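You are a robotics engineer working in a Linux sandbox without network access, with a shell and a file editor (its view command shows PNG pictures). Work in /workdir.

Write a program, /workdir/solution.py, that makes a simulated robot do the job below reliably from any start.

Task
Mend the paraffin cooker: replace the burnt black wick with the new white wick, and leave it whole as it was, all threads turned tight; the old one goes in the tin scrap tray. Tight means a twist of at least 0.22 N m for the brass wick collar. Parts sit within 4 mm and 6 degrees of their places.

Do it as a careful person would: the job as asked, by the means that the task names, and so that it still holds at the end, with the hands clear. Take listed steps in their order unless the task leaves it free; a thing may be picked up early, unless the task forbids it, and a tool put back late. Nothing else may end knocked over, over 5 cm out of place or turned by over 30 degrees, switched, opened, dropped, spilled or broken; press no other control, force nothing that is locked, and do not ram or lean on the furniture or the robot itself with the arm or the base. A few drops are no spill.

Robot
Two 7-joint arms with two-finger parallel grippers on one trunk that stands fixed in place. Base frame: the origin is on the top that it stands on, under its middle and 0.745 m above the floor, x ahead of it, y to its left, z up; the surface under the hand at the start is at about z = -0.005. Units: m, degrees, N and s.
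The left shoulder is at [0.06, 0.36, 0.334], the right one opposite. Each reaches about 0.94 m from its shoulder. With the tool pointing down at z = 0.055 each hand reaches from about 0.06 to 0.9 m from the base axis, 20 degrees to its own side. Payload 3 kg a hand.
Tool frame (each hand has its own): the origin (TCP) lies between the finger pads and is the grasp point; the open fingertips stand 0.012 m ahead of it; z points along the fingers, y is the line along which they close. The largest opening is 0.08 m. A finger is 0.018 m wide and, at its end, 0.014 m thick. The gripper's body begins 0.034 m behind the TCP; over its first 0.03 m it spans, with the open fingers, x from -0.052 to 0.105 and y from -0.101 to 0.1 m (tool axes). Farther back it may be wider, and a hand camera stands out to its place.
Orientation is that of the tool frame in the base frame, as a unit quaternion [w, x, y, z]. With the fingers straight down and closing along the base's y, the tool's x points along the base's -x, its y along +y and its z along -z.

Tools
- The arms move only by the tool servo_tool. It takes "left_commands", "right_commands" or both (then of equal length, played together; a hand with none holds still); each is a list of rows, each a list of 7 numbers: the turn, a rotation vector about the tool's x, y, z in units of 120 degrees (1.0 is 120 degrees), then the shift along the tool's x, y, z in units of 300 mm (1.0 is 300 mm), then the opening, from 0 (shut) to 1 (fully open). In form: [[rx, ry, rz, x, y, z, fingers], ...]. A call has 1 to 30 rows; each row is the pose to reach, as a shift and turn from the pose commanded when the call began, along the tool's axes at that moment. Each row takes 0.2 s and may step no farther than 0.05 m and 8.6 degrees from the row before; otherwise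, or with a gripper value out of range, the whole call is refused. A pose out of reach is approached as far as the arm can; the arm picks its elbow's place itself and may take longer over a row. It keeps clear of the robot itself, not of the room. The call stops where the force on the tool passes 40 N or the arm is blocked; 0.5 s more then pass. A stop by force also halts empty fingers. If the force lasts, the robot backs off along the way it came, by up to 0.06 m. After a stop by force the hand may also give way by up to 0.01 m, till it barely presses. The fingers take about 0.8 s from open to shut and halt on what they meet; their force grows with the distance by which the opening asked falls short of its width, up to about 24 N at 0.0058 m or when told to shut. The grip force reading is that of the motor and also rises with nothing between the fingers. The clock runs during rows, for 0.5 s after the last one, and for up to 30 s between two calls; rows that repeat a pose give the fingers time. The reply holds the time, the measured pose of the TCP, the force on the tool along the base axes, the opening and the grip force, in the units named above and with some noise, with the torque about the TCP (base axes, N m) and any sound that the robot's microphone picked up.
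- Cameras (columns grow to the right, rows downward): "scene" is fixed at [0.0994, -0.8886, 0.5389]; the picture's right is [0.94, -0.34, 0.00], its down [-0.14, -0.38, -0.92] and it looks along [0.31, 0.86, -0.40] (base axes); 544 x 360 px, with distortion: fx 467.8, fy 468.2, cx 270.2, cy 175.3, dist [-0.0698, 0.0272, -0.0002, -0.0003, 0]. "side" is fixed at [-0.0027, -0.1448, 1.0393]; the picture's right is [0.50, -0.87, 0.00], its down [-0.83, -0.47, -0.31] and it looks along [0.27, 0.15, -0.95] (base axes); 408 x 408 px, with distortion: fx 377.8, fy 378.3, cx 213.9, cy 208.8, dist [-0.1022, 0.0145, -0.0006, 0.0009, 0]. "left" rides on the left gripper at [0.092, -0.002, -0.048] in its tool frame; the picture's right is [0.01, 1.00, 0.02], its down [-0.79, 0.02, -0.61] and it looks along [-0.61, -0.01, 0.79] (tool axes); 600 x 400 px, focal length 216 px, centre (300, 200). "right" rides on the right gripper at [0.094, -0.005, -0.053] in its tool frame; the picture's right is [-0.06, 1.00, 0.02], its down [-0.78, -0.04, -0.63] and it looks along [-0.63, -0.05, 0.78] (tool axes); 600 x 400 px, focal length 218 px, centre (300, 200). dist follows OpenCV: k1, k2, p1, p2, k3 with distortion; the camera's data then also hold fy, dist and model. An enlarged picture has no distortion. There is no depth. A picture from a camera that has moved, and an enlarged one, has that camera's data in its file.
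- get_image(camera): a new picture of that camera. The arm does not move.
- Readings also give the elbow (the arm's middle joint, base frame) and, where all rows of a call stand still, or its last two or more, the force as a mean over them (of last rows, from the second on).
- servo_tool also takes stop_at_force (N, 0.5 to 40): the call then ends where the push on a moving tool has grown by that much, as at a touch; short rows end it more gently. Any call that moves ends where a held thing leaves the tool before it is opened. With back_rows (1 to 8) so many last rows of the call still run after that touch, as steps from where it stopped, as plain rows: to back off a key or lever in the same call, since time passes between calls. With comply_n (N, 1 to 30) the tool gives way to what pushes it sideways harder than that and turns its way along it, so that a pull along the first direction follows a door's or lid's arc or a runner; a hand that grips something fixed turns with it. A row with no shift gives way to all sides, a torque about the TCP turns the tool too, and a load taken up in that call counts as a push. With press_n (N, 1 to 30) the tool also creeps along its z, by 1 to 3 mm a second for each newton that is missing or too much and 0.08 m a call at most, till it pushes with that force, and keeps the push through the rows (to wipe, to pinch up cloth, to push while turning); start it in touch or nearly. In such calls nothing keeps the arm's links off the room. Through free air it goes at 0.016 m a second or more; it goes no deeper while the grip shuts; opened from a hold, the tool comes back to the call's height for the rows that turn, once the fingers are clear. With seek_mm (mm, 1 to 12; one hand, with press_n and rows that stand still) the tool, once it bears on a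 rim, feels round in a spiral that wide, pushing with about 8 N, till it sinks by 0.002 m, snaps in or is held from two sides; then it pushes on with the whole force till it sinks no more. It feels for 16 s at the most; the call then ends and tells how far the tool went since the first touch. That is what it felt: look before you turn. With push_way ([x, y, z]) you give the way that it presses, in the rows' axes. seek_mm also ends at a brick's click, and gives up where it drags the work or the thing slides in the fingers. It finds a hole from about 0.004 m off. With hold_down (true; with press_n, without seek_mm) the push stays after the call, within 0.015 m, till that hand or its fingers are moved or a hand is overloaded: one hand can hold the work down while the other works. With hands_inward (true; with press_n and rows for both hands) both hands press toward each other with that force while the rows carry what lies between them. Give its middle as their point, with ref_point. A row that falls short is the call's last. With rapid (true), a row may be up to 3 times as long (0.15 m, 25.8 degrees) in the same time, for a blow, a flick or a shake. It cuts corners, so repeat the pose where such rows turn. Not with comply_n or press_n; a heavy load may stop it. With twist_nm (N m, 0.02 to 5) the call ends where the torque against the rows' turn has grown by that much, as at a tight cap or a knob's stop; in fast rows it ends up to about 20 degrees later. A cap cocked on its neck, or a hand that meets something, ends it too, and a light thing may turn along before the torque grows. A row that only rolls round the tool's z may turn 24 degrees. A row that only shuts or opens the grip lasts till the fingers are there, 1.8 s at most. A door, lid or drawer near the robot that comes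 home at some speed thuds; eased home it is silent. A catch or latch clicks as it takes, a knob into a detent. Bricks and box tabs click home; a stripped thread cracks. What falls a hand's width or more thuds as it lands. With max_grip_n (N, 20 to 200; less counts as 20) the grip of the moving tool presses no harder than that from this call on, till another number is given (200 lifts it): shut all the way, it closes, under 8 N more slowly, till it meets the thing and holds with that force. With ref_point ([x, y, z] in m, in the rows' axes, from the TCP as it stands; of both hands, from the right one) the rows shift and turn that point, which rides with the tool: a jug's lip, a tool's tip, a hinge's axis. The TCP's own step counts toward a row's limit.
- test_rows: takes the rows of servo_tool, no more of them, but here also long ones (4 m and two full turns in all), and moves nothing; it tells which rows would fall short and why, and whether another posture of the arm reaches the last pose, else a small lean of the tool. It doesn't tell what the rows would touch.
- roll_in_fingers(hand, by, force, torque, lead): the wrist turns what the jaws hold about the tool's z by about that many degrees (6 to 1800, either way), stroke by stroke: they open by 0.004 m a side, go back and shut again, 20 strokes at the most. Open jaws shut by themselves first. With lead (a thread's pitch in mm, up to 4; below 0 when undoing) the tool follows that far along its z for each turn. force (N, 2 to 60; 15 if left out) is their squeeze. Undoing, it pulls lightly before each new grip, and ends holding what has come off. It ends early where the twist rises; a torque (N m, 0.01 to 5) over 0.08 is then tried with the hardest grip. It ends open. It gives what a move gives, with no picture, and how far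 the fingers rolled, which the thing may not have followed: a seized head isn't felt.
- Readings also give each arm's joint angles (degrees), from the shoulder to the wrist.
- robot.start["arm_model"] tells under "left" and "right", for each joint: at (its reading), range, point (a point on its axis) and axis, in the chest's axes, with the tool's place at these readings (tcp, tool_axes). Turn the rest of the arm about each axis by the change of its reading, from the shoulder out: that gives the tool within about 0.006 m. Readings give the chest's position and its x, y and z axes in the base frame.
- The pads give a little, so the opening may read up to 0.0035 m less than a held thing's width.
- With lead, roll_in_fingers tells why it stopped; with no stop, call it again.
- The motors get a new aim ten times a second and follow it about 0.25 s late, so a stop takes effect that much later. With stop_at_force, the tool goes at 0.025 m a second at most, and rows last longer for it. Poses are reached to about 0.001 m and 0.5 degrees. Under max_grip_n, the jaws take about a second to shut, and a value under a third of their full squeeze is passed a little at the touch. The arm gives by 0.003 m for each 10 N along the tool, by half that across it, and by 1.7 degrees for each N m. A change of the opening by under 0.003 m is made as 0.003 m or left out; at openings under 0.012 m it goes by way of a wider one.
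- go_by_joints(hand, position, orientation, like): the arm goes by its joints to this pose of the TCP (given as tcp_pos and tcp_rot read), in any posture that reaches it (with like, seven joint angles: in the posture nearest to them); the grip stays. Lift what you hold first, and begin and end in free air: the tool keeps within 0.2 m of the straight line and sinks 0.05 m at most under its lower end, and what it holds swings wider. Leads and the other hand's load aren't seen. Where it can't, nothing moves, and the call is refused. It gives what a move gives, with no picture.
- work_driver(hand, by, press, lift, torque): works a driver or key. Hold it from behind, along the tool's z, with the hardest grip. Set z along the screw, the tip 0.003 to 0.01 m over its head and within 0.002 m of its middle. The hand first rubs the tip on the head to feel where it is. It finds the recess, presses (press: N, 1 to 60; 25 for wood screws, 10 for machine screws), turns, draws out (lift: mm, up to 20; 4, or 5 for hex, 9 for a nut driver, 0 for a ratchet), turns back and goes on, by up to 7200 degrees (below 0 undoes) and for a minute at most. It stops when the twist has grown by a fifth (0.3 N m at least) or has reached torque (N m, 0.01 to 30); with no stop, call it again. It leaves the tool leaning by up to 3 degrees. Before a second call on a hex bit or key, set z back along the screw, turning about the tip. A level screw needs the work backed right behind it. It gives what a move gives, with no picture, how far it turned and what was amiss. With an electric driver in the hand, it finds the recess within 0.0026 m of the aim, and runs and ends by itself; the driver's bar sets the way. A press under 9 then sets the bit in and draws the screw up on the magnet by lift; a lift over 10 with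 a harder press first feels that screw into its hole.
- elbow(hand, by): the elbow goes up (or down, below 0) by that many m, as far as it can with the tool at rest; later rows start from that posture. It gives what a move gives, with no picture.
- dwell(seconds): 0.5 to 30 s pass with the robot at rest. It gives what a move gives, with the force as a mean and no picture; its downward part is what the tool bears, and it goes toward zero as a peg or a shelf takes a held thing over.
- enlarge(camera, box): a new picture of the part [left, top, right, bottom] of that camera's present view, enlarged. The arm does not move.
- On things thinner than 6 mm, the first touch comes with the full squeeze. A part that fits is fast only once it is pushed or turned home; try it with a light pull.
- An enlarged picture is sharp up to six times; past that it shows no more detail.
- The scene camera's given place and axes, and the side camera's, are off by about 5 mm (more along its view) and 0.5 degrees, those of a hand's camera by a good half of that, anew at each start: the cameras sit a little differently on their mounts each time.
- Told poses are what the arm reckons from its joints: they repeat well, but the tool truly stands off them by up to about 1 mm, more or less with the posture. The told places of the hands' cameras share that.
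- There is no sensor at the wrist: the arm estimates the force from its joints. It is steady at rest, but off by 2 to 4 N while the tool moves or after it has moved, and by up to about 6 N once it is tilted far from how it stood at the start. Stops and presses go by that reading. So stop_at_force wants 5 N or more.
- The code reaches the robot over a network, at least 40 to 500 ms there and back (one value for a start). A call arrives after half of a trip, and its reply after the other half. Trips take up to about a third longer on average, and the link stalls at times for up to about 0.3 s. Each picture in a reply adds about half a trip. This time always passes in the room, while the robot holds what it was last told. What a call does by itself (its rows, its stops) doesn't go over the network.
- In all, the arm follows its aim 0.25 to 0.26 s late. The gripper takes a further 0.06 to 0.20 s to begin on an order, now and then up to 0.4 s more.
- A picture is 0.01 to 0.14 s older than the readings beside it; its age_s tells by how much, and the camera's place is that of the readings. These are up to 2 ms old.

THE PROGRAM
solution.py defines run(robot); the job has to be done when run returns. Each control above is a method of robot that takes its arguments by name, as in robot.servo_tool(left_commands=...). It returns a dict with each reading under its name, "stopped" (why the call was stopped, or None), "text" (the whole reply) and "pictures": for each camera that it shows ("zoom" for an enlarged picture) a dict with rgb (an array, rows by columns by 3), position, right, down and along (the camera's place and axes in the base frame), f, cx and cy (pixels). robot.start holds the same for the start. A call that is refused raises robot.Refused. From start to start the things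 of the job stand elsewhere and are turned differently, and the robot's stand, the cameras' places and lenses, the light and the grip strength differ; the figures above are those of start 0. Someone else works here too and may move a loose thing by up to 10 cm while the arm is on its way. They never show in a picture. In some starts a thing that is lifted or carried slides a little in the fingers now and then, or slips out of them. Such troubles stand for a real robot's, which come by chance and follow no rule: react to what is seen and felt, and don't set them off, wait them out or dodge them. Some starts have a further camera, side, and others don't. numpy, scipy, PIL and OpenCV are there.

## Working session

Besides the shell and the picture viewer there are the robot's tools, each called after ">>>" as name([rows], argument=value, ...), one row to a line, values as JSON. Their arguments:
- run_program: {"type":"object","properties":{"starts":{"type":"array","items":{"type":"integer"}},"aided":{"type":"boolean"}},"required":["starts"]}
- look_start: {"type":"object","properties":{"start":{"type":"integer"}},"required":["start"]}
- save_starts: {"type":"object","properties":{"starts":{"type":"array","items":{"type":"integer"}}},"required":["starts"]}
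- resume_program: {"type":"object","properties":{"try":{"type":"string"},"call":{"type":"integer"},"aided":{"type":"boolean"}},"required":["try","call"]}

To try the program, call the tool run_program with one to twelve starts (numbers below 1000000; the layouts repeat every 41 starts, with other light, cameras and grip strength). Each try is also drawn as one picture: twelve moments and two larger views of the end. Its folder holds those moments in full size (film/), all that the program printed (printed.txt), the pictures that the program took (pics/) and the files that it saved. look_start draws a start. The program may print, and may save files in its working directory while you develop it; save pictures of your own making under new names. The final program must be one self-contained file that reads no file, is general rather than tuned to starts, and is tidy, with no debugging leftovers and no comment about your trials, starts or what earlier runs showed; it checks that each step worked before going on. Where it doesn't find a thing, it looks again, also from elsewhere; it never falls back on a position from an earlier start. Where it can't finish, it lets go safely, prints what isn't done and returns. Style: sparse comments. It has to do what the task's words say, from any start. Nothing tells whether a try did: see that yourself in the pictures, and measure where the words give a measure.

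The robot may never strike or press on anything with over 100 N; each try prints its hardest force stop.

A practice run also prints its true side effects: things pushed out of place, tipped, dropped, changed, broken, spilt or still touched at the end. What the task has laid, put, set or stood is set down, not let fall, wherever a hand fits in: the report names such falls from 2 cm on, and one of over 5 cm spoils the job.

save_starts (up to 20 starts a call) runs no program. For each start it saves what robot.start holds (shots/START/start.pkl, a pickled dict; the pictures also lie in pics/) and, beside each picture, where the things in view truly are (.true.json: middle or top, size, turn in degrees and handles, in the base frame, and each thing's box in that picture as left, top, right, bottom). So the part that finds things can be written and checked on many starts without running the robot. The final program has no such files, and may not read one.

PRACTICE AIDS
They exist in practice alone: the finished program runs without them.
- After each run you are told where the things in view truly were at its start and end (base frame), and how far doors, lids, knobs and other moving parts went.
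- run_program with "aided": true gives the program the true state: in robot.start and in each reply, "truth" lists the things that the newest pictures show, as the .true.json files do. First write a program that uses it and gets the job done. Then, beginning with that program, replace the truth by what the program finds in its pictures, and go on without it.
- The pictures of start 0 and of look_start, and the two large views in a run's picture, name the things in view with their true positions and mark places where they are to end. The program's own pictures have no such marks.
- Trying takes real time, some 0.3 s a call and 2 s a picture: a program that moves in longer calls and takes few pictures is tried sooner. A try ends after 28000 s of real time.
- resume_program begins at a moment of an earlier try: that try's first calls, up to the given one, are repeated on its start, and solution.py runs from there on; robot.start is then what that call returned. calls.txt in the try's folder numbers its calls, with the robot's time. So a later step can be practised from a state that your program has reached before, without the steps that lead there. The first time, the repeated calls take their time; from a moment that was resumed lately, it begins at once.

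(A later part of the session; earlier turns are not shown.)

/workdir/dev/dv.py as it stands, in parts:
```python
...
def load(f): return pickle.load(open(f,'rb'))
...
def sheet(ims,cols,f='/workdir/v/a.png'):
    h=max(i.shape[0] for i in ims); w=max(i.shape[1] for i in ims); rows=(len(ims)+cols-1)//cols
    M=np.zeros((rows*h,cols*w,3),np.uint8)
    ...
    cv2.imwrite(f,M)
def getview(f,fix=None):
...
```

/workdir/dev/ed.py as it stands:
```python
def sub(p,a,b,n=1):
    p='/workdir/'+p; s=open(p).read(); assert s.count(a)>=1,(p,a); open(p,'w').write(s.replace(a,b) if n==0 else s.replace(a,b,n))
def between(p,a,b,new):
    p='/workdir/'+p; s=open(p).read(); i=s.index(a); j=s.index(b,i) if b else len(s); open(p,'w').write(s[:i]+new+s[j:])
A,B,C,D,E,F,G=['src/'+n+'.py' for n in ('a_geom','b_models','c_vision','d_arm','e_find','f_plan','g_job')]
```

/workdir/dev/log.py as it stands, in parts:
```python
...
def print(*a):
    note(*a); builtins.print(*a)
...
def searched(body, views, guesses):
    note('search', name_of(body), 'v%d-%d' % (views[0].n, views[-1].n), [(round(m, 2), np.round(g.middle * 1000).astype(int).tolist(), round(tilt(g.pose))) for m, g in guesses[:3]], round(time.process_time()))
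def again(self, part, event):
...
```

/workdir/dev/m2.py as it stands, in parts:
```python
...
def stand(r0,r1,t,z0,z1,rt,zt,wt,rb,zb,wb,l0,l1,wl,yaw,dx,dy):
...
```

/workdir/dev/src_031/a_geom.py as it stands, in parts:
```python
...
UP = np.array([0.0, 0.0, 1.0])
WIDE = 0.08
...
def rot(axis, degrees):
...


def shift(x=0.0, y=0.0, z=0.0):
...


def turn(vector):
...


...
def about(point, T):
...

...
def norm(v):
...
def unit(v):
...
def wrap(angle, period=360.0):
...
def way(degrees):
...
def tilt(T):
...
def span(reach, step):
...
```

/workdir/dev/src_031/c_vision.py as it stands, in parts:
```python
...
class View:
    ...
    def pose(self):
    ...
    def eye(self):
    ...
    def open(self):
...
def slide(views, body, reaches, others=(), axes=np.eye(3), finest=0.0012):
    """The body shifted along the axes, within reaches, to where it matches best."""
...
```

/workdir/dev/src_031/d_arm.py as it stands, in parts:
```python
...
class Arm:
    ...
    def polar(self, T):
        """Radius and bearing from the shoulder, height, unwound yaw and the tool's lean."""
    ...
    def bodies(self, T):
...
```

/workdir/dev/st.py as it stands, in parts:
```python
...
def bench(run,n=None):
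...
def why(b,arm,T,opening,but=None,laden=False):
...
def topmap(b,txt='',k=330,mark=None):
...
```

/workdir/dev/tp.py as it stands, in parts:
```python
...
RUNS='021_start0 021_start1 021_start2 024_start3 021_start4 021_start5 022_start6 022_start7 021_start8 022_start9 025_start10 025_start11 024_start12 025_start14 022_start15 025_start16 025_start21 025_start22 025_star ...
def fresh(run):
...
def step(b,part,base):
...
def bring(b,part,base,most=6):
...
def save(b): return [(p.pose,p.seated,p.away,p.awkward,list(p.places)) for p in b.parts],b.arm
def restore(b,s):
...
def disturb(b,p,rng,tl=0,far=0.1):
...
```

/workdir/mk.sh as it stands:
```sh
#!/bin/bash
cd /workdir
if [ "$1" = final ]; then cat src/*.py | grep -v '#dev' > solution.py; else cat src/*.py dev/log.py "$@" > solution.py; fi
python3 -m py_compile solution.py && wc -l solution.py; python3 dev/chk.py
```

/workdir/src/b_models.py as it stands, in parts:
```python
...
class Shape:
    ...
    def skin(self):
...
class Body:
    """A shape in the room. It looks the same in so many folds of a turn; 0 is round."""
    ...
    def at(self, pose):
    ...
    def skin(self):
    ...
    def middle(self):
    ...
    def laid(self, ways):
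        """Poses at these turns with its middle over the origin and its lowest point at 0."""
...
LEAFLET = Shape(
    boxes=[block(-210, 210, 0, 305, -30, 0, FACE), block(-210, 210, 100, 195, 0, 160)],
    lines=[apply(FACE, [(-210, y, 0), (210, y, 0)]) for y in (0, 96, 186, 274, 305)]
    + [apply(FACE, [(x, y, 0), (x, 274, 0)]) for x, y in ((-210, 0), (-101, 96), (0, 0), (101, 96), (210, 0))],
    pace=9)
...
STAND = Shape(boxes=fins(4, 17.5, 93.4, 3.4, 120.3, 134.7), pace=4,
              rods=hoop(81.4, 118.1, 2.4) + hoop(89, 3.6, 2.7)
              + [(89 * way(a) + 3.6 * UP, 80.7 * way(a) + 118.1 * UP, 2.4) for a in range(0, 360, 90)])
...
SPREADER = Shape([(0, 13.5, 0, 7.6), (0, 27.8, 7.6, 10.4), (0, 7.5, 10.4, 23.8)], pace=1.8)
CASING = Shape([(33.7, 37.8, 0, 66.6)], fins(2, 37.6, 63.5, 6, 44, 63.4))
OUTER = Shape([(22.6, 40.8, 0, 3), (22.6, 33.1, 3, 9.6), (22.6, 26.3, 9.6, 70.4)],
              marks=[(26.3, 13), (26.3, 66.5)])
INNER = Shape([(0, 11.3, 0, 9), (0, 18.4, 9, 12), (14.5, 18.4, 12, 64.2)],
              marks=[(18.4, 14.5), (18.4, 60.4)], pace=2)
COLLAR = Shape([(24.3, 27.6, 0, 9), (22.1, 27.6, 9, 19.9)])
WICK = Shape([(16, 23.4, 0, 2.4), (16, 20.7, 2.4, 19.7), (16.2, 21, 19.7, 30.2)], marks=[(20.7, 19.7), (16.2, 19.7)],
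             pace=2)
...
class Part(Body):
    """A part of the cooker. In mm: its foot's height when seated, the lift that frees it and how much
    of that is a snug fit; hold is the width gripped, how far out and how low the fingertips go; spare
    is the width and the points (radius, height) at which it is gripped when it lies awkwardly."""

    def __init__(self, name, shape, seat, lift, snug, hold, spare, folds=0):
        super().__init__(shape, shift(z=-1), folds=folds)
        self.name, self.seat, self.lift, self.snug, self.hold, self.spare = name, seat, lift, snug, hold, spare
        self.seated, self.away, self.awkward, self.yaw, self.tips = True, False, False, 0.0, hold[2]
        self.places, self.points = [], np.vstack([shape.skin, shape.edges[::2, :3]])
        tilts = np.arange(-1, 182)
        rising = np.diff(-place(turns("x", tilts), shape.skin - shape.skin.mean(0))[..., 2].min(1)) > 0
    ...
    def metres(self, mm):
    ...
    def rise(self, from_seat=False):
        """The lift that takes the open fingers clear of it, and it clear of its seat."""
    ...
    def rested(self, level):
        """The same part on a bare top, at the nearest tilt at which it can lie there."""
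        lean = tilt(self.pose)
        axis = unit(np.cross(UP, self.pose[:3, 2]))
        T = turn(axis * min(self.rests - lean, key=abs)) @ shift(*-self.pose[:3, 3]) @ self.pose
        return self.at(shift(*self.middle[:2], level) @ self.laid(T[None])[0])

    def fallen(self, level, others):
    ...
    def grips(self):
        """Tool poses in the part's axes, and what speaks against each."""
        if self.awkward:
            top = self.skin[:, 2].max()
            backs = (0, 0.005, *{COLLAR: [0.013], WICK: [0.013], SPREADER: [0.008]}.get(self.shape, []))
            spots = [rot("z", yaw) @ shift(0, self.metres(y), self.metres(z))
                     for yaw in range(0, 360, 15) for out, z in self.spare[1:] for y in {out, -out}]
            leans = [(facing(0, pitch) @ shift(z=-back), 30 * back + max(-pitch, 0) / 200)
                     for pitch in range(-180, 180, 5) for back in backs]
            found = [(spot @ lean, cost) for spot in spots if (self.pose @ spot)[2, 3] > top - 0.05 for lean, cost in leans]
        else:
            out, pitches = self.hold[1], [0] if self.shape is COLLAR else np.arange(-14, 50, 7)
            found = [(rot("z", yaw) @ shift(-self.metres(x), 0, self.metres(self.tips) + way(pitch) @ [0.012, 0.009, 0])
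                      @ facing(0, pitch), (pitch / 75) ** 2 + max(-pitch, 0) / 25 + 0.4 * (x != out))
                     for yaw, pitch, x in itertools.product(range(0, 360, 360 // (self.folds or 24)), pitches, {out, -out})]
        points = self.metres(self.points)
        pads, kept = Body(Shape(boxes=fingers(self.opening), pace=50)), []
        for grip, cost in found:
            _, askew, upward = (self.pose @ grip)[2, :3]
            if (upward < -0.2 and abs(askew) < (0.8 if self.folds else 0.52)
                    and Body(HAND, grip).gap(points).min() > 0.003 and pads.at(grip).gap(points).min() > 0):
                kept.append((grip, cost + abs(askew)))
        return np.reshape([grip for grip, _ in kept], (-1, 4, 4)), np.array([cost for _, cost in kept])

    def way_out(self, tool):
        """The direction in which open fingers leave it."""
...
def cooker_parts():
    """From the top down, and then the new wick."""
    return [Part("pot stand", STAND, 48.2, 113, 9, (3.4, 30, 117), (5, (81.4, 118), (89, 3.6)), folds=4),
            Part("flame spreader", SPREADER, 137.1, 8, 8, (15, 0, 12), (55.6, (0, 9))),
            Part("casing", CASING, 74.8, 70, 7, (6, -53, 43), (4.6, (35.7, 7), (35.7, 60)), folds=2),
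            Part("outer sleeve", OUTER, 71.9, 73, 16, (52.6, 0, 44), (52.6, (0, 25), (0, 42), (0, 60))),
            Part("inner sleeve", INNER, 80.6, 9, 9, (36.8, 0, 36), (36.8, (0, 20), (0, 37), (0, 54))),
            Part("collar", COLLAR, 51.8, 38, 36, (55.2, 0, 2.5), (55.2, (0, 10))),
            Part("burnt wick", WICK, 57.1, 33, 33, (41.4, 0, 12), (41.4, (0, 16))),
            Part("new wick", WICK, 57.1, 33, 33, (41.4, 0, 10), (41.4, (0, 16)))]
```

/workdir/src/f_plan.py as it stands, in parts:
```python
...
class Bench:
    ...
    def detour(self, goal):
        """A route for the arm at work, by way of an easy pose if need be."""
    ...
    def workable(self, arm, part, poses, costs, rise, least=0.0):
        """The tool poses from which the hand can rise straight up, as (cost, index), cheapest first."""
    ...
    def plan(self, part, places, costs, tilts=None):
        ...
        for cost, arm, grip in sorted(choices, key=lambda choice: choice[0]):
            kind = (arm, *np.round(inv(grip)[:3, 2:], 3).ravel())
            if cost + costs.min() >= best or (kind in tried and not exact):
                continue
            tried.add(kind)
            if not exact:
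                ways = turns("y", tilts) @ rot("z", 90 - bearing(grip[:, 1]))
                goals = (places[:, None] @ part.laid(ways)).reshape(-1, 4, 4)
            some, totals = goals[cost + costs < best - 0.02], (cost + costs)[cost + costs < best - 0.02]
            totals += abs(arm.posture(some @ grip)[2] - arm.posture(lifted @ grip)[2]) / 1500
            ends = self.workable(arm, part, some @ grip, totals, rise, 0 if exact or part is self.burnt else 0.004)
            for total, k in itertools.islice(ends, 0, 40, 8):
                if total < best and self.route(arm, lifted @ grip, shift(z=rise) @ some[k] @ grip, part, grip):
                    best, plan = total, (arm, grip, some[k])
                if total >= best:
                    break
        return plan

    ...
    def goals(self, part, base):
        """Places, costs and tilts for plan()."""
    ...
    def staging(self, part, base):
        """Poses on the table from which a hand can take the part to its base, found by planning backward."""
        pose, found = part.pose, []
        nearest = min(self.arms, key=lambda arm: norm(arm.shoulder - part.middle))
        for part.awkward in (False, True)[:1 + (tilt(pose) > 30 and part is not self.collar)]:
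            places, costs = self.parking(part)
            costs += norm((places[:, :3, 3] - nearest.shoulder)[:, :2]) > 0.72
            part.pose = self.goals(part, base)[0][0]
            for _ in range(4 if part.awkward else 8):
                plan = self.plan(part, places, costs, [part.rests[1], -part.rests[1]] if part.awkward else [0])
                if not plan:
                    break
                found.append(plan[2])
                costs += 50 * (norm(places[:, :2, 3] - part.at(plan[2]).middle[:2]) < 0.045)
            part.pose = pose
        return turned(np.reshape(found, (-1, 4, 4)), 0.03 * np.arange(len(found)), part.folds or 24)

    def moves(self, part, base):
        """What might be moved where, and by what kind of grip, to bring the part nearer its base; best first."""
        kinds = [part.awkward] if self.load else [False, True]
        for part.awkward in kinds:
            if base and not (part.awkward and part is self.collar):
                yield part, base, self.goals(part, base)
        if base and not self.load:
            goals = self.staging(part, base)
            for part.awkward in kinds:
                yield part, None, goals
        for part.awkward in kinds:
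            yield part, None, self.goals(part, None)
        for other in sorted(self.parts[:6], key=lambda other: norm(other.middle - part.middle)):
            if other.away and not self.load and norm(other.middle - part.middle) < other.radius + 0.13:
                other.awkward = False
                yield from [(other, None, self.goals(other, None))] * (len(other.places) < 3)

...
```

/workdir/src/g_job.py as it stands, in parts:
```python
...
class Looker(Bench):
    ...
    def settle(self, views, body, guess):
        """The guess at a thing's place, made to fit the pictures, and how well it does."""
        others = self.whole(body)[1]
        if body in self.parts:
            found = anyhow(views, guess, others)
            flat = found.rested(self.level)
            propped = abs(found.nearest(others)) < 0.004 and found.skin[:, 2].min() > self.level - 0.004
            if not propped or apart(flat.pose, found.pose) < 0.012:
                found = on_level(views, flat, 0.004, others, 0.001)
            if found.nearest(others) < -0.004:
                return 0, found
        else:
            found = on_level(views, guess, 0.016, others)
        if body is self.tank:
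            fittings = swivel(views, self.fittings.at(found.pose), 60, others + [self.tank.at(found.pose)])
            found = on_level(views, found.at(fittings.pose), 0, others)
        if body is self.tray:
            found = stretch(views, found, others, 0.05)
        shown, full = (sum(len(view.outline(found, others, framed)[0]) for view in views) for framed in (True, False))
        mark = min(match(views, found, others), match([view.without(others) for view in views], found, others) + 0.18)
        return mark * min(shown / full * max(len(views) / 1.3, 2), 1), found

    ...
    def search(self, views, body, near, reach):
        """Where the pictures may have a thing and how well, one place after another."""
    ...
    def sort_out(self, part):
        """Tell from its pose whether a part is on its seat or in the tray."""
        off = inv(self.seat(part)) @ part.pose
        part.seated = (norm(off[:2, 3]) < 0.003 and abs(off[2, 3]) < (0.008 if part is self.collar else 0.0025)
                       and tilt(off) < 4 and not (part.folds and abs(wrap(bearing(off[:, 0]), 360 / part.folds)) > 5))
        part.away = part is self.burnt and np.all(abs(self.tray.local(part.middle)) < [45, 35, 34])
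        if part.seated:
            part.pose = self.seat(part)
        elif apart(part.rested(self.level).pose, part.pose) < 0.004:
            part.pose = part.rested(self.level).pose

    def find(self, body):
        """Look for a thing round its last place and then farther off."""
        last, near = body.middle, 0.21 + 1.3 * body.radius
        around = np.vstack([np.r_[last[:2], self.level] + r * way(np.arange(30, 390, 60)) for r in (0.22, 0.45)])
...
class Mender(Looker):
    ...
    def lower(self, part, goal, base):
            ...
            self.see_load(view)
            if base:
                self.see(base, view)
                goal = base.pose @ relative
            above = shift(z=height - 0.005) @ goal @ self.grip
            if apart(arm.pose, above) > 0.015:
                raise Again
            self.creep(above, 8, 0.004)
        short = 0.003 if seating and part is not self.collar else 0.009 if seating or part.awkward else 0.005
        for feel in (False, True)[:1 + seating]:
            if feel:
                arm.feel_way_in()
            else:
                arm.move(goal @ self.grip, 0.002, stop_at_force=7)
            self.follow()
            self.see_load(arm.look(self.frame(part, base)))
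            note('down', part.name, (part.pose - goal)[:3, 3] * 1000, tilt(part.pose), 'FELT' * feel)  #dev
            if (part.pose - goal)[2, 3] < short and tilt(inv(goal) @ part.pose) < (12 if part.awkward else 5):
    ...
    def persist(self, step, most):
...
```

```bash
cd /workdir/dev && cat > e2.py <<'EOF'
from ed import *
sub(B,'''            spots = [rot("z", yaw) @ shift(0, self.metres(y), self.metres(z))
                     for yaw in range(0, 360, 15) for out, z in self.spare[1:] for y in {out, -out}]
''','''            spots = [rot("z", yaw) @ shift(*self.metres(np.array(point)))
                     for yaw in range(0, 360, 90 if self.shape is STAND else 15)
                     for x, y, z in self.spare[1:] for point in sorted({(x, y, z), (-x, -y, z)})]
''')
sub(B,'''is the width and the points (radius, height) at which''','''is the width and the points at which''')
sub(B,'(5, (81.4, 118), (89, 3.6))','(3.4, (55, 0, 129), (68, 0, 132))')
sub(B,'(55.6, (0, 9))','(55.6, (0, 0, 9))')
sub(B,'(4.6, (35.7, 7), (35.7, 60))','(4.6, (0, 35.7, 7), (0, 35.7, 60))')
sub(B,'(52.6, (0, 25), (0, 42), (0, 60))','(52.6, (0, 0, 25), (0, 0, 42), (0, 0, 60))')
sub(B,'(36.8, (0, 20), (0, 37), (0, 54))','(36.8, (0, 0, 20), (0, 0, 37), (0, 0, 54))')
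sub(B,'(55.2, (0, 10))','(55.2, (0, 0, 10))')
sub(B,'(41.4, (0, 16))','(41.4, (0, 0, 16))',0)
EOF
python3 e2.py && cd .. && ./mk.sh && cd dev && cat dv.py tip.py && cat > t10.py <<'EOF'
from tp import *
b=bench('032_start31',25); p=b.stand
p.pose=bench('032_start31',999).stand.pose
for p.awkward in (False,True):
    g,c=p.grips(); print(len(g))
    for arm in b.arms:
        w=list(b.workable(arm,p,p.pose@g,c,p.rise()))
        print(arm.side,len(w))
        for cost,k in w[::max(1,len(w)//6)]:
            T=p.pose@g[k]; pre=shift(*p.rise()*p.way_out(T))@T; b.arm=arm
            print('  ',round(cost,2),np.round(arm.polar(T),2),why(b,arm,pre,WIDE),b.detour(pre) is not None)
t0=time.time(); print(bring(b,p,None),time.time()-t0)
EOF
export OMP_NUM_THREADS=1; python3 t10.py
```

```text
2025 solution.py
import sys,pickle,glob,time
for f in sorted(glob.glob('/workdir/src/*.py')): exec(compile(open(f).read(),f,'exec'))
np.set_printoptions(precision=4,suppress=True,linewidth=180)
def load(f): return pickle.load(open(f,'rb'))
def oldview(f,fix,h='right'):
    p=load(f); r=p['reading']; q=r[h+'_tcp_rot']
    T=shift(*r[h+'_tcp_pos']); T[:3,:3]=Rotation.from_quat([*q[1:],q[0]]).as_matrix()
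    v=View(p,Body(hand_shape(r[h+'_width']),T),fix); v.T=p['T']; v.name=f; return v
def draw(v,bodies,others=(),k=1.5,txt=''):
    im=(255*(v.rgb[...,::-1]/255.)**0.65).astype('u1'); im=cv2.resize(im,None,fx=k,fy=k,interpolation=cv2.INTER_CUBIC if k>1 else cv2.INTER_AREA)
    cols=[(0,255,255),(255,255,0),(255,0,255),(0,0,255),(0,255,0),(255,120,0),(255,255,255),(0,128,255)]
    for i,b in enumerate(bodies):
        e,n=v.outline(b,[o for o in (*bodies,*others) if o is not b])
        for u in v.project(b.world(e[:,:3]))*k-0.5:
            cv2.circle(im,(int(u[0]*16),int(u[1]*16)),10,cols[i%8],-1,cv2.LINE_AA,4)
    im=np.ascontiguousarray(im[::-1,::-1]); cv2.putText(im,txt,(4,14),0,0.5,(0,255,255),1); return im
def sheet(ims,cols,f='/workdir/v/a.png'):
    h=max(i.shape[0] for i in ims); w=max(i.shape[1] for i in ims); rows=(len(ims)+cols-1)//cols
    M=np.zeros((rows*h,cols*w,3),np.uint8)
    for k,i in enumerate(ims): M[k//cols*h:k//cols*h+i.shape[0],k%cols*w:k%cols*w+i.shape[1]]=i
    if M.shape[1]>1800: M=cv2.resize(M,None,fx=1800/M.shape[1],fy=1800/M.shape[1],interpolation=cv2.INTER_AREA)
    cv2.imwrite(f,M)
def getview(f,fix=None):
    p=load(f); p['rgb']=cv2.imdecode(p['jpg'],1)[...,::-1]
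    v=View(p,Body(hand_shape(p['width']),p['pose']),p['fix'] if fix is None else fix[p['side']]); v.T=p['T']; v.name=f; v.side=p['side']; v.tool=p['pose']; v.clock=p['clock']; v.width=p['width']; return v
def views_of(d,fix=None): return [getview(f,fix) for f in sorted(glob.glob('/workdir/runs/'+d+'/v*.pkl'))]
# practice only: tip parked parts over to exercise the recovery
TIP = dict(names=None)
_lower = Mender.lower
def _lower3(self, part, goal, base):
    if TIP['names'] is None:
        k = int(abs(self.tank.pose[0, 3]) * 1e6); TIP['rng'] = np.random.default_rng(k)
        TIP['names'] = {'inner sleeve', str(TIP['rng'].choice(['collar', 'collar', 'outer sleeve', 'casing', 'flame spreader']))}
    if base is None and part.name in TIP['names']:
        arm = self.arm; top = shift(z=0.12) @ goal @ self.grip
        self.go(top); pitch = arm.polar(top)[5]
        want = part.brinks[0] + 20 + (45 if part in (self.collar, self.spreader) and TIP['rng'].random() < 0.7 else 0)
        for w, z, yaw in itertools.product((want, want - 15, want - 30, want - 45), (-0.06, -0.03, 0, 0.04), range(0, 360, 30)):
            T = shift(*top[:3, 3] + z * UP) @ facing(arm.yaw + yaw, pitch + w)
            if arm.posture(T)[3] > 0.01 and self.room(arm, T[None], part.opening, part, self.grip)[0] > 0.01 and self.route(arm, top, T, part, self.grip):
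                TIP['names'].remove(part.name)
                self.go(T); arm.jaws(part.opening); note('DROP', part.name, w, np.round(arm.pose[:3, 3] * 1000))
                arm.move(shift(z=0.05) @ arm.aim); arm.jaws(0)
    return _lower(self, part, goal, base)
Mender.lower = _lower3
7
left 0
right 0
102
left 0
right 0
('!FAIL', False) 0.2666645050048828
```

```bash
cd /workdir/dev && cat > t10.py <<'EOF'
from tp import *
b=bench('032_start31',25); p=b.stand
p.pose=bench('032_start31',999).stand.pose
print(p.pose)
for p.awkward in (False,True):
    g,c=p.grips(); print(len(g))
    arm=b.arms[1]
    for k in range(0,len(g),2 if not p.awkward else 5):
        T=p.pose@g[k]; print('  ',np.round(g[k][:3,3]*1000),round(180-tilt(g[k])),np.round(T[:3,2],2),'cam',np.round(T[2,0],2),why(b,arm,T,p.opening,p))
sheet([topmap(b,mark=p),cv2.imread('/workdir/runs/032_start31/o023.jpg'),cv2.imread('/workdir/runs/032_start31/o024.jpg')],3)
EOF
export OMP_NUM_THREADS=1; python3 t10.py
```

```text
[[-0.5322  0.3169 -0.7851  0.2033]
 [-0.6887  0.3773  0.6191 -0.5888]
 [ 0.4924  0.8702  0.0175  0.093 ]
 [ 0.      0.      0.      1.    ]]
7
   [  0.  31. 135.] 14 [ 0.69 -0.69 -0.23] cam -0.84 slack -485 MOUNTSL7 -77 MOUNTS[  33   84 -110] -75
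   [  0.  31. 135.] 21 [ 0.62 -0.71 -0.33] cam -0.81 slack -489 MOUNTSL4 -90 MOUNTS[  33   84 -110] -77
   [  0.  31. 136.] 28 [ 0.54 -0.72 -0.42] cam -0.76 slack -228 MOUNTSL7 -91 MOUNTS[  33   66 -110] -72
   [  0.  31. 130.] 14 [ 0.69 -0.69 -0.23] cam 0.84 slack -478 MOUNTS[ -36  -92 -115] -79 MOUNTSL7 -77
102
   [  0.  57. 133.] 15 [ 0.68 -0.7  -0.24] cam -0.84 slack -495 MOUNTSL7 -91 MOUNTS[  33   66 -110] -72
   [  0.  59. 138.] 25 [ 0.58 -0.72 -0.38] cam -0.78 slack -500 MOUNTSL7 -102 MOUNTS[  33   66 -110] -77
   [  0.  57. 133.] 40 [ 0.4  -0.72 -0.57] cam -0.66 slack -202 MOUNTSL7 -105 MOUNTS[  33   47 -110] -65
   [  0.  70. 137.] 15 [ 0.68 -0.7  -0.24] cam -0.84 slack -446 MOUNTSL7 -97 MOUNTS[  33   66 -110] -78
   [  0.  72. 141.] 25 [ 0.58 -0.72 -0.38] cam -0.78 slack -487 MOUNTSL7 -109 MOUNTS[  33   47 -110] -76
   [  0.  70. 137.] 40 [ 0.4  -0.72 -0.57] cam -0.66 slack -203 MOUNTSL7 -102 MOUNTS[  33   47 -110] -67
   [  0.  74. 140.] 50 [ 0.26 -0.69 -0.68] cam -0.55 slack -180 MOUNTSL7 -85 MOUNTS[  33   28 -110] -62
   [  0.  70. 137.] 65 [ 0.04 -0.6  -0.8 ] cam -0.35 slack -128 MOUNTSL7 -71 MOUNTS[  75    8 -100] -60
   [  0.  75. 138.] 75 [-0.1  -0.52 -0.85] cam -0.21 slack -121 MOUNTS[ 94  16 -80] -67 MOUNTSL7 -51
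   [  0.  70. 137.] 90 [-0.32 -0.38 -0.87] cam 0.02 slack -132 MOUNTS[113  16 -66] -70 MOUNTSL7 -16
   [  0.  75. 136.] 100 [-0.45 -0.26 -0.85] cam 0.17 slack -135 MOUNTS[113  16 -51] -62 MOUNTSL6 -12
   [  0.  60. 137.] 45 [ 0.33 -0.7  -0.63] cam 0.6 slack -180 MOUNTSL7 -103 MOUNTS[ -36  -54 -115] -64
   [  0.  57. 133.] 30 [ 0.52 -0.72 -0.45] cam 0.74 slack -165 MOUNTSL7 -104 MOUNTS[ -36  -54 -115] -77
   [  0.  59. 138.] 20 [ 0.63 -0.71 -0.31] cam 0.81 slack -473 MOUNTSL7 -97 MOUNTS[ -33  -66 -110] -79
   [  0.  70. 137.] 90 [-0.32 -0.38 -0.87] cam -0.02 slack -132 MOUNTSL7 -16 MOUNTS[-52 -25 -72] -14
   [  0.  75. 137.] 80 [-0.18 -0.48 -0.86] cam 0.13 slack -121 MOUNTSL7 -39 MOUNTS[-52 -25 -90] -29
   [  0.  70. 137.] 65 [ 0.04 -0.6  -0.8 ] cam 0.35 slack -128 MOUNTSL7 -71 MOUNTS[-52 -25 -90] -47
   [  0.  74. 139.] 55 [ 0.19 -0.66 -0.72] cam 0.48 slack -164 MOUNTSL7 -79 MOUNTS[-52 -25 -90] -57
   [  0.  70. 137.] 40 [ 0.4  -0.72 -0.57] cam 0.66 slack -203 MOUNTSL7 -102 MOUNTS[ -33  -47 -110] -67
   [  0.  73. 141.] 30 [ 0.52 -0.72 -0.45] cam 0.74 slack -475 MOUNTSL7 -114 MOUNTS[ -33  -47 -110] -79
   [  0.  70. 137.] 15 [ 0.68 -0.7  -0.24] cam 0.84 slack -446 MOUNTSL7 -97 MOUNTS[ -33  -66 -110] -78
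```

View /workdir/v/a.png

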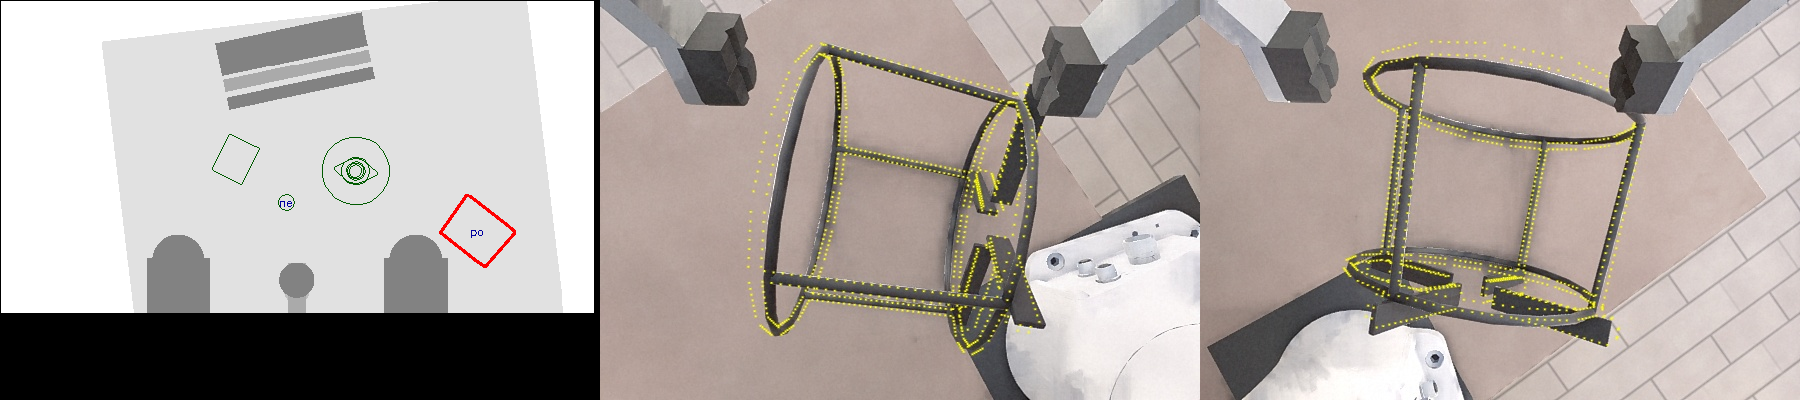

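```bash
cd /workdir/dev && cat > e3.py <<'EOF'
from ed import *
sub(B,'(3.4, (55, 0, 129), (68, 0, 132))','(3.4, (62, 0, 131), (83, 0, 85))')
sub(B,'''        lean = tilt(self.pose)
        axis = unit(np.cross(UP, self.pose[:3, 2]))
        T = turn(axis * min(self.rests - lean, key=abs)) @ shift(*-self.pose[:3, 3]) @ self.pose
        return self.at(shift(*self.middle[:2], level) @ self.laid(T[None])[0])
''','''        axis, angles = unit(np.cross(UP, self.pose[:3, 2])), min(self.rests - tilt(self.pose), key=abs) + span(6, 1)
        poses = self.laid(np.array([turn(a * axis) for a in angles]) @ shift(*-self.pose[:3, 3]) @ self.pose)
        return min((self.at(shift(*self.middle[:2], level) @ T) for T in poses), key=lambda part: part.skin[:, 2].mean())
''')
sub(F,'''            some, totals = goals[cost + costs < best - 0.02], (cost + costs)[cost + costs < best - 0.02]
''','''            levers = norm((goals @ (grip - shift(*part.at(np.eye(4)).middle)))[:, :2, 3]) * part.awkward
            fair = (cost + costs < best - 0.02) & (levers < 0.045)
            some, totals = goals[fair], cost + costs[fair]
''')
sub(F,'''(tilt(pose) > 30 and part is not self.collar)]''','''(tilt(pose) > 30 and part not in (self.collar, self.stand))]''')
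sub(F,'''not (part.awkward and part is self.collar):''','''not (part.awkward and part in (self.collar, self.stand)):''')
EOF
python3 e3.py && cd .. && ./mk.sh && cd dev && cat > t10.py <<'EOF'
from tp import *
b=bench('032_start31',25); p=b.stand
p.pose=bench('032_start31',999).stand.pose
vs=[getview('/workdir/runs/032_start31/v%03d.pkl'%n) for n in (23,24,25)]
m,f=b.settle(vs,p,p); print(m,tilt(f.pose)); p.pose=f.pose
for p.awkward in (False,True):
    g,c=p.grips(); print(len(g))
    for arm in b.arms:
        w=list(b.workable(arm,p,p.pose@g,c,p.rise()))
        print(arm.side,len(w))
        for cost,k in w[::max(1,len(w)//6)]:
            T=p.pose@g[k]; pre=shift(*p.rise()*p.way_out(T))@T; b.arm=arm
            print('  ',round(cost,2),np.round(arm.polar(T),2),why(b,arm,pre,WIDE),b.detour(pre) is not None)
for k in range(0,len(g),2):
    T=p.pose@g[k]
    if g[k][2,3]<0.1 and k%4==0: print('  ',np.round(g[k][:3,3]*1000),round(180-tilt(g[k])),np.round(T[:3,2],2),'cam',np.round(T[2,0],2),why(b,arm,T,p.opening,p))
EOF
export OMP_NUM_THREADS=1; python3 t10.py
```

```text
2026 solution.py
0.8046629154509284 93.99999999999996
4
left 0
right 0
98
left 0
right 0
   [ 0. 90. 90.] 60 [ 0.17 -0.68 -0.72] cam -0.49 slack -116 MOUNTSL7 -50 MOUNTS[113  16 -80] -49
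   [ 0. 91. 90.] 70 [ 0.02 -0.61 -0.79] cam -0.36 slack -144 MOUNTSL4 -79 MOUNTS[113  16 -80] -54
   [ 0. 91. 89.] 80 [-0.12 -0.52 -0.84] cam -0.22 slack -183 MOUNTSL6 -59 MOUNTS[113  16 -80] -50
   [ 0. 91. 88.] 90 [-0.26 -0.42 -0.87] cam -0.07 slack -149 MOUNTS[113   0 -80] -38 MOUNTSL6 -28
   [ 0. 91. 87.] 100 [-0.39 -0.31 -0.87] cam 0.08 slack -107 MOUNTS[113  16 -37] -27 MOUNTSL6 -3
   [ 0. 91. 86.] 110 [-0.51 -0.19 -0.84] cam 0.23 slack -68 MOUNTS[113   0 -37] -16 MOUNTSL6 22
   [ 0. 91. 87.] 105 [-0.45 -0.25 -0.86] cam -0.16 slack -87 MOUNTSL6 9 MOUNTS[-52 -25 -36] 38
   [ 0. 91. 87.] 95 [-0.33 -0.37 -0.87] cam -0.01 slack -128 MOUNTSL6 -16 MOUNTS[-52 -25 -36] 29
   [ 0. 91. 88.] 85 [-0.19 -0.48 -0.86] cam 0.15 slack -165 MOUNTSL5 -67 MOUNTS[-52   8 -90] 14
   [ 0. 91. 89.] 75 [-0.05 -0.57 -0.82] cam 0.29 slack -185 MOUNTSL6 -75 MOUNTS[-52  -8 -90] 0
   [ 0. 90. 90.] 65 [ 0.1  -0.65 -0.76] cam 0.43 slack -106 MOUNTSL7 -39 MOUNTS[-52  -8 -90] -11
```

```bash
cd /workdir/dev && cat > t11.py <<'EOF'
from tp import *
rng=np.random.default_rng(int(sys.argv[1])); idx=int(sys.argv[2]); N=int(sys.argv[3])
def roll(b,p):
    if p is b.stand and tilt(p.pose)>60:
        a=np.degrees(np.arctan2(p.pose[2,1],p.pose[2,0])); p.pose=p.at(p.pose@rot('z',wrap(a,90)+rng.choice([-1,1])*rng.choice([30,30,45,60]))).rested(b.level).pose
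for run in RUNS[int(sys.argv[1])::8]:
    b=fresh(run); p=b.parts[idx]
    for q in b.parts[:idx+1]: bring(b,q,None)
    s=save(b)
    for k in range(N):
        t0=time.time(); disturb(b,p,rng,p.rests[1],0.2); roll(b,p); out=''; at=np.round(p.middle[:2],2)
        try:
            for _ in range(4):
                x,done=step(b,p,None); out+=x; roll(b,p)
                if done: break
        except Trouble: out+='!'
        print(run[9:],at,out,'%.0fs'%(time.time()-t0),flush=True); restore(b,s)
EOF
export OMP_NUM_THREADS=1; (timeout 500 python3 t11.py 0 0 5 > /tmp/a.txt 2>&1 &); timeout 500 python3 t11.py 1 1 3 > /tmp/b.txt 2>&1; cat /tmp/a.txt; echo; cat /tmp/b.txt
```

```text
0 [ 0.21 -0.69] R_89r_0 2s
0 [ 0.31 -0.7 ] R_20 0s
0 [ 0.37 -0.61] R_20 1s
0 [ 0.02 -0.7 ] r_0 1s
0 [ 0.23 -0.62] R_89r_0 2s
8 [ 0.6  -0.73] r_0 1s
8 [ 0.48 -0.79] R_20 1s
8 [ 0.59 -0.8 ] r_0 1s
8 [ 0.44 -0.61] R_20 1s
8 [ 0.57 -0.79] R_89R_20 2s
21 [ 0.26 -0.24] r_0 1s
21 [ 0.25 -0.18] L_20 1s
21 [ 0.29 -0.1 ] l_0 1s
21 [ 0.35 -0.14] l_0 1s
21 [ 0.41 -0.14] r_0 1s

1 [ 0.42 -0.24] R_147R_147R_70 33s
1 [ 0.44 -0.29] R_60 17s
1 [ 0.41 -0.13] L_70 11s
9 [ 0.51 -0.44] R_60 9s
9 [ 0.64 -0.38] R_60 8s
9 [ 0.69 -0.37] R_70 4s
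22 [0.5  0.04] ! 2s
22 [0.57 0.14] L_60 8s
22 [0.59 0.11] L_70 8s
```

```bash
cd /workdir/dev && cat > e4.py <<'EOF'
from ed import *
sub(B,'''            spots = [rot("z", yaw) @ shift(*self.metres(np.array(point)))
                     for yaw in range(0, 360, 90 if self.shape is STAND else 15)
                     for x, y, z in self.spare[1:] for point in sorted({(x, y, z), (-x, -y, z)})]
''','''            spots = [rot("z", yaw) @ shift(self.metres(r), 0, self.metres(z)) @ rot("z", angle + flip)
                     for yaw in range(0, 360, 90 if self.shape is STAND else 15)
                     for r, z, angle in self.spare[1:] for flip in {0, 180 * bool(r)}]
            spots = [spot for spot in spots if (self.pose @ spot)[2, 3] > self.skin[:, 2].max() - 0.05]
''')
sub(B,'''            top = self.skin[:, 2].max()
''','')
sub(B,'''for spot in spots if (self.pose @ spot)[2, 3] > top - 0.05 for lean''','for spot in spots for lean')
sub(B,'''is the width and the points at which''','''is the width and the points (radius, height, turn) at which''')
between(B,'''    return [Part("pot stand"''',None,'''    return [Part("pot stand", STAND, 48.2, 113, 9, (3.4, 30, 117),
                 (3.4, (62, 131, 0), (83, 80, -30), (83, 80, 0), (83, 80, 30)), folds=4),
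            Part("flame spreader", SPREADER, 137.1, 8, 8, (15, 0, 12), (55.6, (0, 9, 0))),
            Part("casing", CASING, 74.8, 70, 7, (6, -53, 43), (4.6, (35.7, 7, 90), (35.7, 60, 90)), folds=2),
            Part("outer sleeve", OUTER, 71.9, 73, 16, (52.6, 0, 44), (52.6, (0, 25, 0), (0, 42, 0), (0, 60, 0))),
            Part("inner sleeve", INNER, 80.6, 9, 9, (36.8, 0, 36), (36.8, (0, 20, 0), (0, 37, 0), (0, 54, 0))),
            Part("collar", COLLAR, 51.8, 38, 36, (55.2, 0, 2.5), (55.2, (0, 10, 0))),
            Part("burnt wick", WICK, 57.1, 33, 33, (41.4, 0, 12), (41.4, (0, 16, 0))),
            Part("new wick", WICK, 57.1, 33, 33, (41.4, 0, 10), (41.4, (0, 16, 0)))]


''')
sub(F,'levers < 0.045','levers < 0.048')
sub(G,'''        short = 0.003 if seating and part is not self.collar else 0.009 if seating or part.awkward else 0.005
''','''        short = (0.009 if part is self.collar else 0.003) if seating else 0.018 if part.awkward else 0.005
''')
EOF
python3 e4.py && cat > mkres.py <<'EOF'
# usage: mkres.py RUN N [missing part index] -> dev/res.py (restores the logged state at a resumed moment)
import sys,pickle,base64
d=pickle.load(open('/workdir/runs/%s/s%03d.pkl'%(sys.argv[1],int(sys.argv[2])),'rb')); d['readings'].pop('truth',None)
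open('/workdir/dev/res.py','w').write('''
import base64
SAVED = pickle.loads(base64.b64decode(%r))
def run(robot):
    d = SAVED; readings = dict(d['readings']); readings.update(robot.start)
    b = Mender([Arm(robot, side, readings) for side in ("left", "right")])
    for x in (b.tank, b.fittings): x.pose = d['tank']; x.scale = d['scale']
    for p, (T, seated, yaw) in zip(b.parts, d['parts']): p.pose, p.seated, p.yaw, p.scale = T, seated, yaw, d['scale']
    b.tray.pose, b.tray.scale = d['tray'], d['trayscale']; b.leaflet = Body(LEAFLET, *d['leaflet']); b.edges = d['edges']
    b.arm = [a for a in b.arms if a.side == d['arm']][0]
    for a, f in zip(b.arms, d['fix']): a.fix[:] = f; a.idle = a.bodies(a.pose)
    for p, f in zip(b.parts, d['flags']): p.away, p.awkward = f
    b.__dict__.update(d['more']); b.missing = [b.parts[k] for k in %r]
    for step, most in ((b.work, 90), (b.leave, 4)):
        try: b.persist((lambda: step() or (%s)), most)
        except Trouble as trouble: print(f"Stopped: {trouble}.")
''' % (base64.b64encode(pickle.dumps(d)).decode(), eval(sys.argv[3]), sys.argv[4] if len(sys.argv)>4 else 'False'))
EOF
python3 mkres.py 032_start31 999 '[0]' 'b.spreader.away' && cd .. && ./mk.sh dev/res.py && cd dev && export OMP_NUM_THREADS=1; python3 t10.py | head -14; tail -12 ../runs/032_start31/calls.txt
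```

```text
2043 solution.py
0.8046629154509284 93.99999999999996
4
left 0
right 0
155
left 0
right 2
   1.0 [  0.18 -54.13  -0.17 141.82   0.52 -36.  ] slack 9 STAND_HULL[ 94  16 -37] 22 HANDL0 45 True
   1.45 [  0.18 -53.53  -0.17 129.78 -31.24 -32.08] STAND_HULL[ 94   0 -37] 29 slack 31 HANDL0 45 True
   [ 2. 90. 85.] 60 [ 0.44 -0.34 -0.83] cam -0.56 slack -122 MOUNTS[113  16 -80] -41 MOUNTSL7 -33
   [ 2. 90. 84.] 70 [ 0.32 -0.25 -0.91] cam -0.41 slack -140 MOUNTSL6 -49 MOUNTS[113  16 -80] -39
   [ 2. 90. 84.] 80 [ 0.19 -0.14 -0.97] cam -0.24 slack -182 MOUNTSL0 -66 MOUNTS[113  16 -80] -33
   [ 3. 90. 83.] 90 [ 0.06 -0.04 -1.  ] cam -0.07 slack -146 MOUNTSL0 -30 MOUNTS[113  16 -80] -24
   [ 2. 90. 82.] 100 [-0.08  0.07 -0.99] cam 0.1 slack -107 MOUNTS[113  16 -37] -15 MOUNTSL4 23
73 201.1 s get_image
74 205.2 s servo_tool
75 205.5 s get_image
76 238.0 s servo_tool
77 238.3 s enlarge
78 242.4 s servo_tool
79 242.7 s enlarge
80 247.3 s servo_tool
81 249.0 s elbow
82 249.3 s enlarge
83 284.1 s servo_tool
84 286.0 s elbow
```

>>> resume_program(try="032_start31", call=82, aided=true)

```text
start 31: the program ran to its end; ended at 658 s after 146 calls; force stops 0; side effects: none; picture: runs/033_start31/film.png
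truly, at the start (base frame, m): green paraffin cooker tank middle [0.331, -0.178, 0.046], turned -97.0 degrees; new white wick middle [0.235, 0.03, 0.015], turned -63.0 degrees; flanged outer sleeve middle [0.331, -0.178, 0.11], turned -97.0 degrees; orange burner casing middle [0.331, -0.178, 0.111], turned -97.0 degrees; flame spreader middle [0.331, -0.178, 0.154], turned -97.0 degrees; black pot stand middle [0.331, -0.178, 0.119], turned -97.0 degrees; brass wick collar middle [0.331, -0.178, 0.063], turned -97.0 degrees; tin scrap tray top [0.366, 0.185, 0.003], turned -27.0 degrees; paraffin cooker leaflet middle [0.66, 0.002, 0.142], turned -80.0 degrees
truly, at the end (base frame, m): green paraffin cooker tank middle [0.331, -0.178, 0.046], turned -97.0 degrees; new white wick middle [0.235, 0.03, 0.015], turned -63.0 degrees; narrow inner sleeve middle [0.331, -0.178, 0.115], turned -98.0 degrees; flanged outer sleeve middle [0.331, -0.178, 0.11], turned -97.0 degrees; orange burner casing middle [0.331, -0.178, 0.111], turned -97.0 degrees; flame spreader middle [0.32, -0.574, 0.012], turned -150.0 degrees; black pot stand middle [0.569, -0.525, 0.068], turned 90.0 degrees; brass wick collar middle [0.331, -0.178, 0.063], turned -97.0 degrees; tin scrap tray top [0.366, 0.185, 0.003], turned -27.0 degrees
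```

```bash
cd /workdir && grep -vE '^ +[0-9.]+ [lr] n' runs/033_start31/log.txt | cut -c1-150 | head -50
```

```text
      ! right hand out of reach, approached as far as the arm can: row 1
search pot stand v3-5 [(0.16, [143, -543, 67], 0), (0.15, [144, -541, 67], 0), (0.15, [144, -540, 67], 0)] 16
search pot stand v3-5 [(0.74, [149, -545, 87], 94), (0.16, [143, -543, 67], 0), (0.15, [190, -576, 94], 89)] 37
      ! right hand out of reach, approached as far as the arm can: row 1
  confirm pot stand [6, 7, 8] m 0.8 [ 149. -545.   87.] tilt 94 scale 1.03 err [ 0.  -0.3] z 44.6 yaw -8.6 tilt 94
== pot stand None right 130 [ 0.455 -0.6  ] AWKWARD 94 -> 89 42
  see v9 pot stand m 0.71 moved [ 0.3 -0.2] -0.01 err [ 0.2 -0.6] z 46.0 yaw -8.5 tilt 94
  held v10 m 0.0 slip [-0.   0.1 -0.3] [0.  0.1 0. ] err [-26.6 -18.4] z 27.5 yaw 16.4 tilt 88
      ! stopped in row 14 (right hand): the force on the tool changed by as much as was asked
  held v11 m 0.01 slip [-0.1  0.  -0.1] [-0.  0.  0.] err [-27.2 -16.7] z 27.5 yaw 10.4 tilt 89
down pot stand [-0.268  0.21  13.489] 89.21 
search pot stand v12-14 [(0.15, [511, -479, 68], 0), (0.15, [513, -470, 67], 0), (0.13, [516, -454, 67], 0)] 58
search pot stand v12-14 [(0.77, [476, -499, 87], 94), (0.77, [476, -499, 87], 94), (0.19, [518, -552, 94], 89)] 81
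  confirm pot stand [15, 16, 17] m 0.83 [ 476. -499.   88.] tilt 94 scale 1.03 err [ 0.8 -0.4] z 44.9 yaw -9.3 tilt 94
== pot stand None right 30 [ 0.519 -0.552] AWKWARD 94 -> 20 87
  see v18 pot stand m 0.84 moved [-0.  -0.2] 0.0 err [ 0.8 -0.5] z 46.0 yaw -9.4 tilt 94
      ! stopped in row 12 (right hand): the force on the tool changed by as much as was asked
Again pot stand Again [] work/carry/take/approach/creep/balk 426
== pot stand None right 85 [ 0.586 -0.563] AWKWARD 94 -> 20 89
  see v19 pot stand m 0.82 moved [-0.5 -5.4] 0.03 err [ 0.8 -0.7] z 46.0 yaw -8.8 tilt 94
      ! stopped in row 13 (right hand): the held thing left the tool
Again pot stand Lost [] work/carry/lower/go/move/play/send 458
search pot stand v20-22 [(0.75, [600, -588, 67], 0), (0.75, [600, -588, 67], 0), (0.42, [594, -592, 68], 0)] 105
  confirm pot stand [23, 24, 25] m 0.84 [ 600. -589.   67.] tilt 0 scale 1.03 err [ 0.6 -0.6] z 0.1 yaw -0.3 tilt 0
== pot stand None right 0 [ 0.57  -0.525]  0 -> 0 110
  see v26 pot stand m 0.84 moved [-0.4  0.2] 0.06 err [ 0.2 -0.4] z 1.0 yaw -0.2 tilt 0
      ! stopped in row 9 (right hand): the held thing left the tool
Again pot stand Lost [] work/carry/take/creep/move/play/send 530
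search pot stand v27-29 [(0.75, [591, -586, 67], 0), (0.75, [591, -586, 67], 0), (0.75, [591, -586, 67], 0)] 126
  confirm pot stand [30, 31, 32] m 0.84 [ 590. -586.   67.] tilt 0 scale 1.03 err [ 0.4 -0.8] z 0.5 yaw -0.4 tilt 0
== pot stand None right 0 [ 0.57  -0.525]  0 -> 0 131
  see v33 pot stand m 0.85 moved [-0.5 -0.2] 0.05 err [-0.1 -1. ] z 1.0 yaw -0.3 tilt 0
  held v34 m 0.84 slip [-0.5  0.1  0.4] [-0.  -0.1 -0. ] err [ 0.5 -0.8] z 1.6 yaw 0.1 tilt 0
  held v35 m 0.81 slip [0.  0.1 0.1] [-0.  0. -0.] err [ 0.6 -1. ] z 0.9 yaw 0.2 tilt 0
down pot stand [-0.446  0.221  0.136] 0.15 
  see v36 pot stand m 0.84 moved [-0.5 -0.2] 0.12 err [ 0.5 -0.2] z 1.0 yaw 0.1 tilt 0
== flame spreader None right 14 [ 0.32  -0.575]  0 -> 0 135
  see v37 tank m 0.78 moved [-0.2 -0.1] -0.44 err [ 0.5 -0.1] z 0.1 yaw -0.4 tilt 0 tankyaw -97 rel 0 cz [0.053, 0.074]
  held v38 m 0.78 slip [-0.1 -0.2  0.1] [0.  0.2 0. ] err [ 1.1 -0.8] z -0.2 tilt 0
  held v39 m 0.78 slip [-0.1  0.3  0. ] [-0.   0.2 -0. ] err [ 0.1 -1.2] z -0.0 tilt 0
down flame spreader [ 0.112 -0.171  0.006] 0.14 
  see v40 flame spreader m 0.83 moved [0.3 0. ] 0.0 err [ 0.3 -1. ] z -0.0 tilt 0
```

```bash
cd /workdir/dev && cat > e5.py <<'EOF'
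from ed import *
sub(G,'''        """Tell from its pose whether a part is on its seat or in the tray."""''','''        """Tell from its pose whether a part is on its seat, in the tray or well out of the way."""''')
sub(G,'''            part.pose = part.rested(self.level).pose

''','''            part.pose = part.rested(self.level).pose
            if part is not self.burnt:
                part.away = tilt(part.pose) < 1 and norm(part.middle - self.tank.middle) > part.radius + 0.22

''')
sub(G,'shown / full *','shown / max(full, 1) *')
EOF
python3 e5.py && cd .. && ./mk.sh && python3 dev/chk.py -v; cat src/*.py | grep -v '#dev' | awk 'length>120'
```

```text
2029 solution.py
long [448, 477, 1036, 1041, 1538, 1564]
        return min((self.at(shift(*self.middle[:2], level) @ T) for T in poses), key=lambda part: part.skin[:, 2].mean())
                     for yaw, pitch, x in itertools.product(range(0, 360, 360 // (self.folds or 24)), pitches, {out, -out})]
        found = slide(views, body.at(body.pose @ about(centre, rot("x", flip))), [6 * step] * 3, others, finest=3 * step)
            found = fit(views, found, (0.003, 0.003, 0.003, 4, 4, bool(body.folds)), others, found.pose @ shift(*centre))
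            yield every, np.vstack([deck[norm(disc) < (0.025 if z else 0.09)] + z * UP for z in np.arange(0, 0.125, step)])
        tries = views and itertools.chain([self.settle(views, body, guess)], self.search(views, body, guess.middle, 0.03))
```

```bash
cd /workdir/dev && cat > e6.py <<'EOF'
from ed import *
sub(B,'''        return min((self.at(shift(*self.middle[:2], level) @ T) for T in poses), key=lambda part: part.skin[:, 2].mean())
''','''        return min(map(self.at, shift(*self.middle[:2], level) @ poses), key=lambda part: part.skin[:, 2].mean())
''')
sub(B,'''                     for yaw, pitch, x in itertools.product(range(0, 360, 360 // (self.folds or 24)), pitches, {out, -out})]''',
'''                     for yaw in range(0, 360, 360 // (self.folds or 24)) for pitch in pitches for x in {out, -out}]''')
sub(E,'''        found = slide(views, body.at(body.pose @ about(centre, rot("x", flip))), [6 * step] * 3, others, finest=3 * step)
''','''        found = body.at(body.pose @ about(centre, rot("x", flip)))
        found = slide(views, found, [6 * step] * 3, others, finest=3 * step)
''')
sub(E,'''(0.003, 0.003, 0.003, 4, 4, bool(body.folds)), others, found''','''[0.003] * 3 + [4, 4, bool(body.folds)], others, found''')
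sub(G,'''            yield every, np.vstack([deck[norm(disc) < (0.025 if z else 0.09)] + z * UP for z in np.arange(0, 0.125, step)])
''','''            heights = np.arange(0, 0.125, step)
            yield every, np.vstack([deck[norm(disc) < (0.025 if z else 0.09)] + z * UP for z in heights])
''')
sub(G,'''        tries = views and itertools.chain([self.settle(views, body, guess)], self.search(views, body, guess.middle, 0.03))
''','''        nearby = self.search(views, body, guess.middle, 0.03)
        tries = views and itertools.chain([self.settle(views, body, guess)], nearby)
''')
sub('dev/log.py',"'v%d-%d' % (views[0].n, views[-1].n)","[v.n for v in views[:1]]")
EOF
python3 e6.py && cd .. && ./mk.sh && python3 dev/chk.py -v; du -sh runs; df -h /workdir | tail -1
```

```text
2032 solution.py
long []
6.1G	runs
/dev/vda        252G  7.7G   74G  10% /
```

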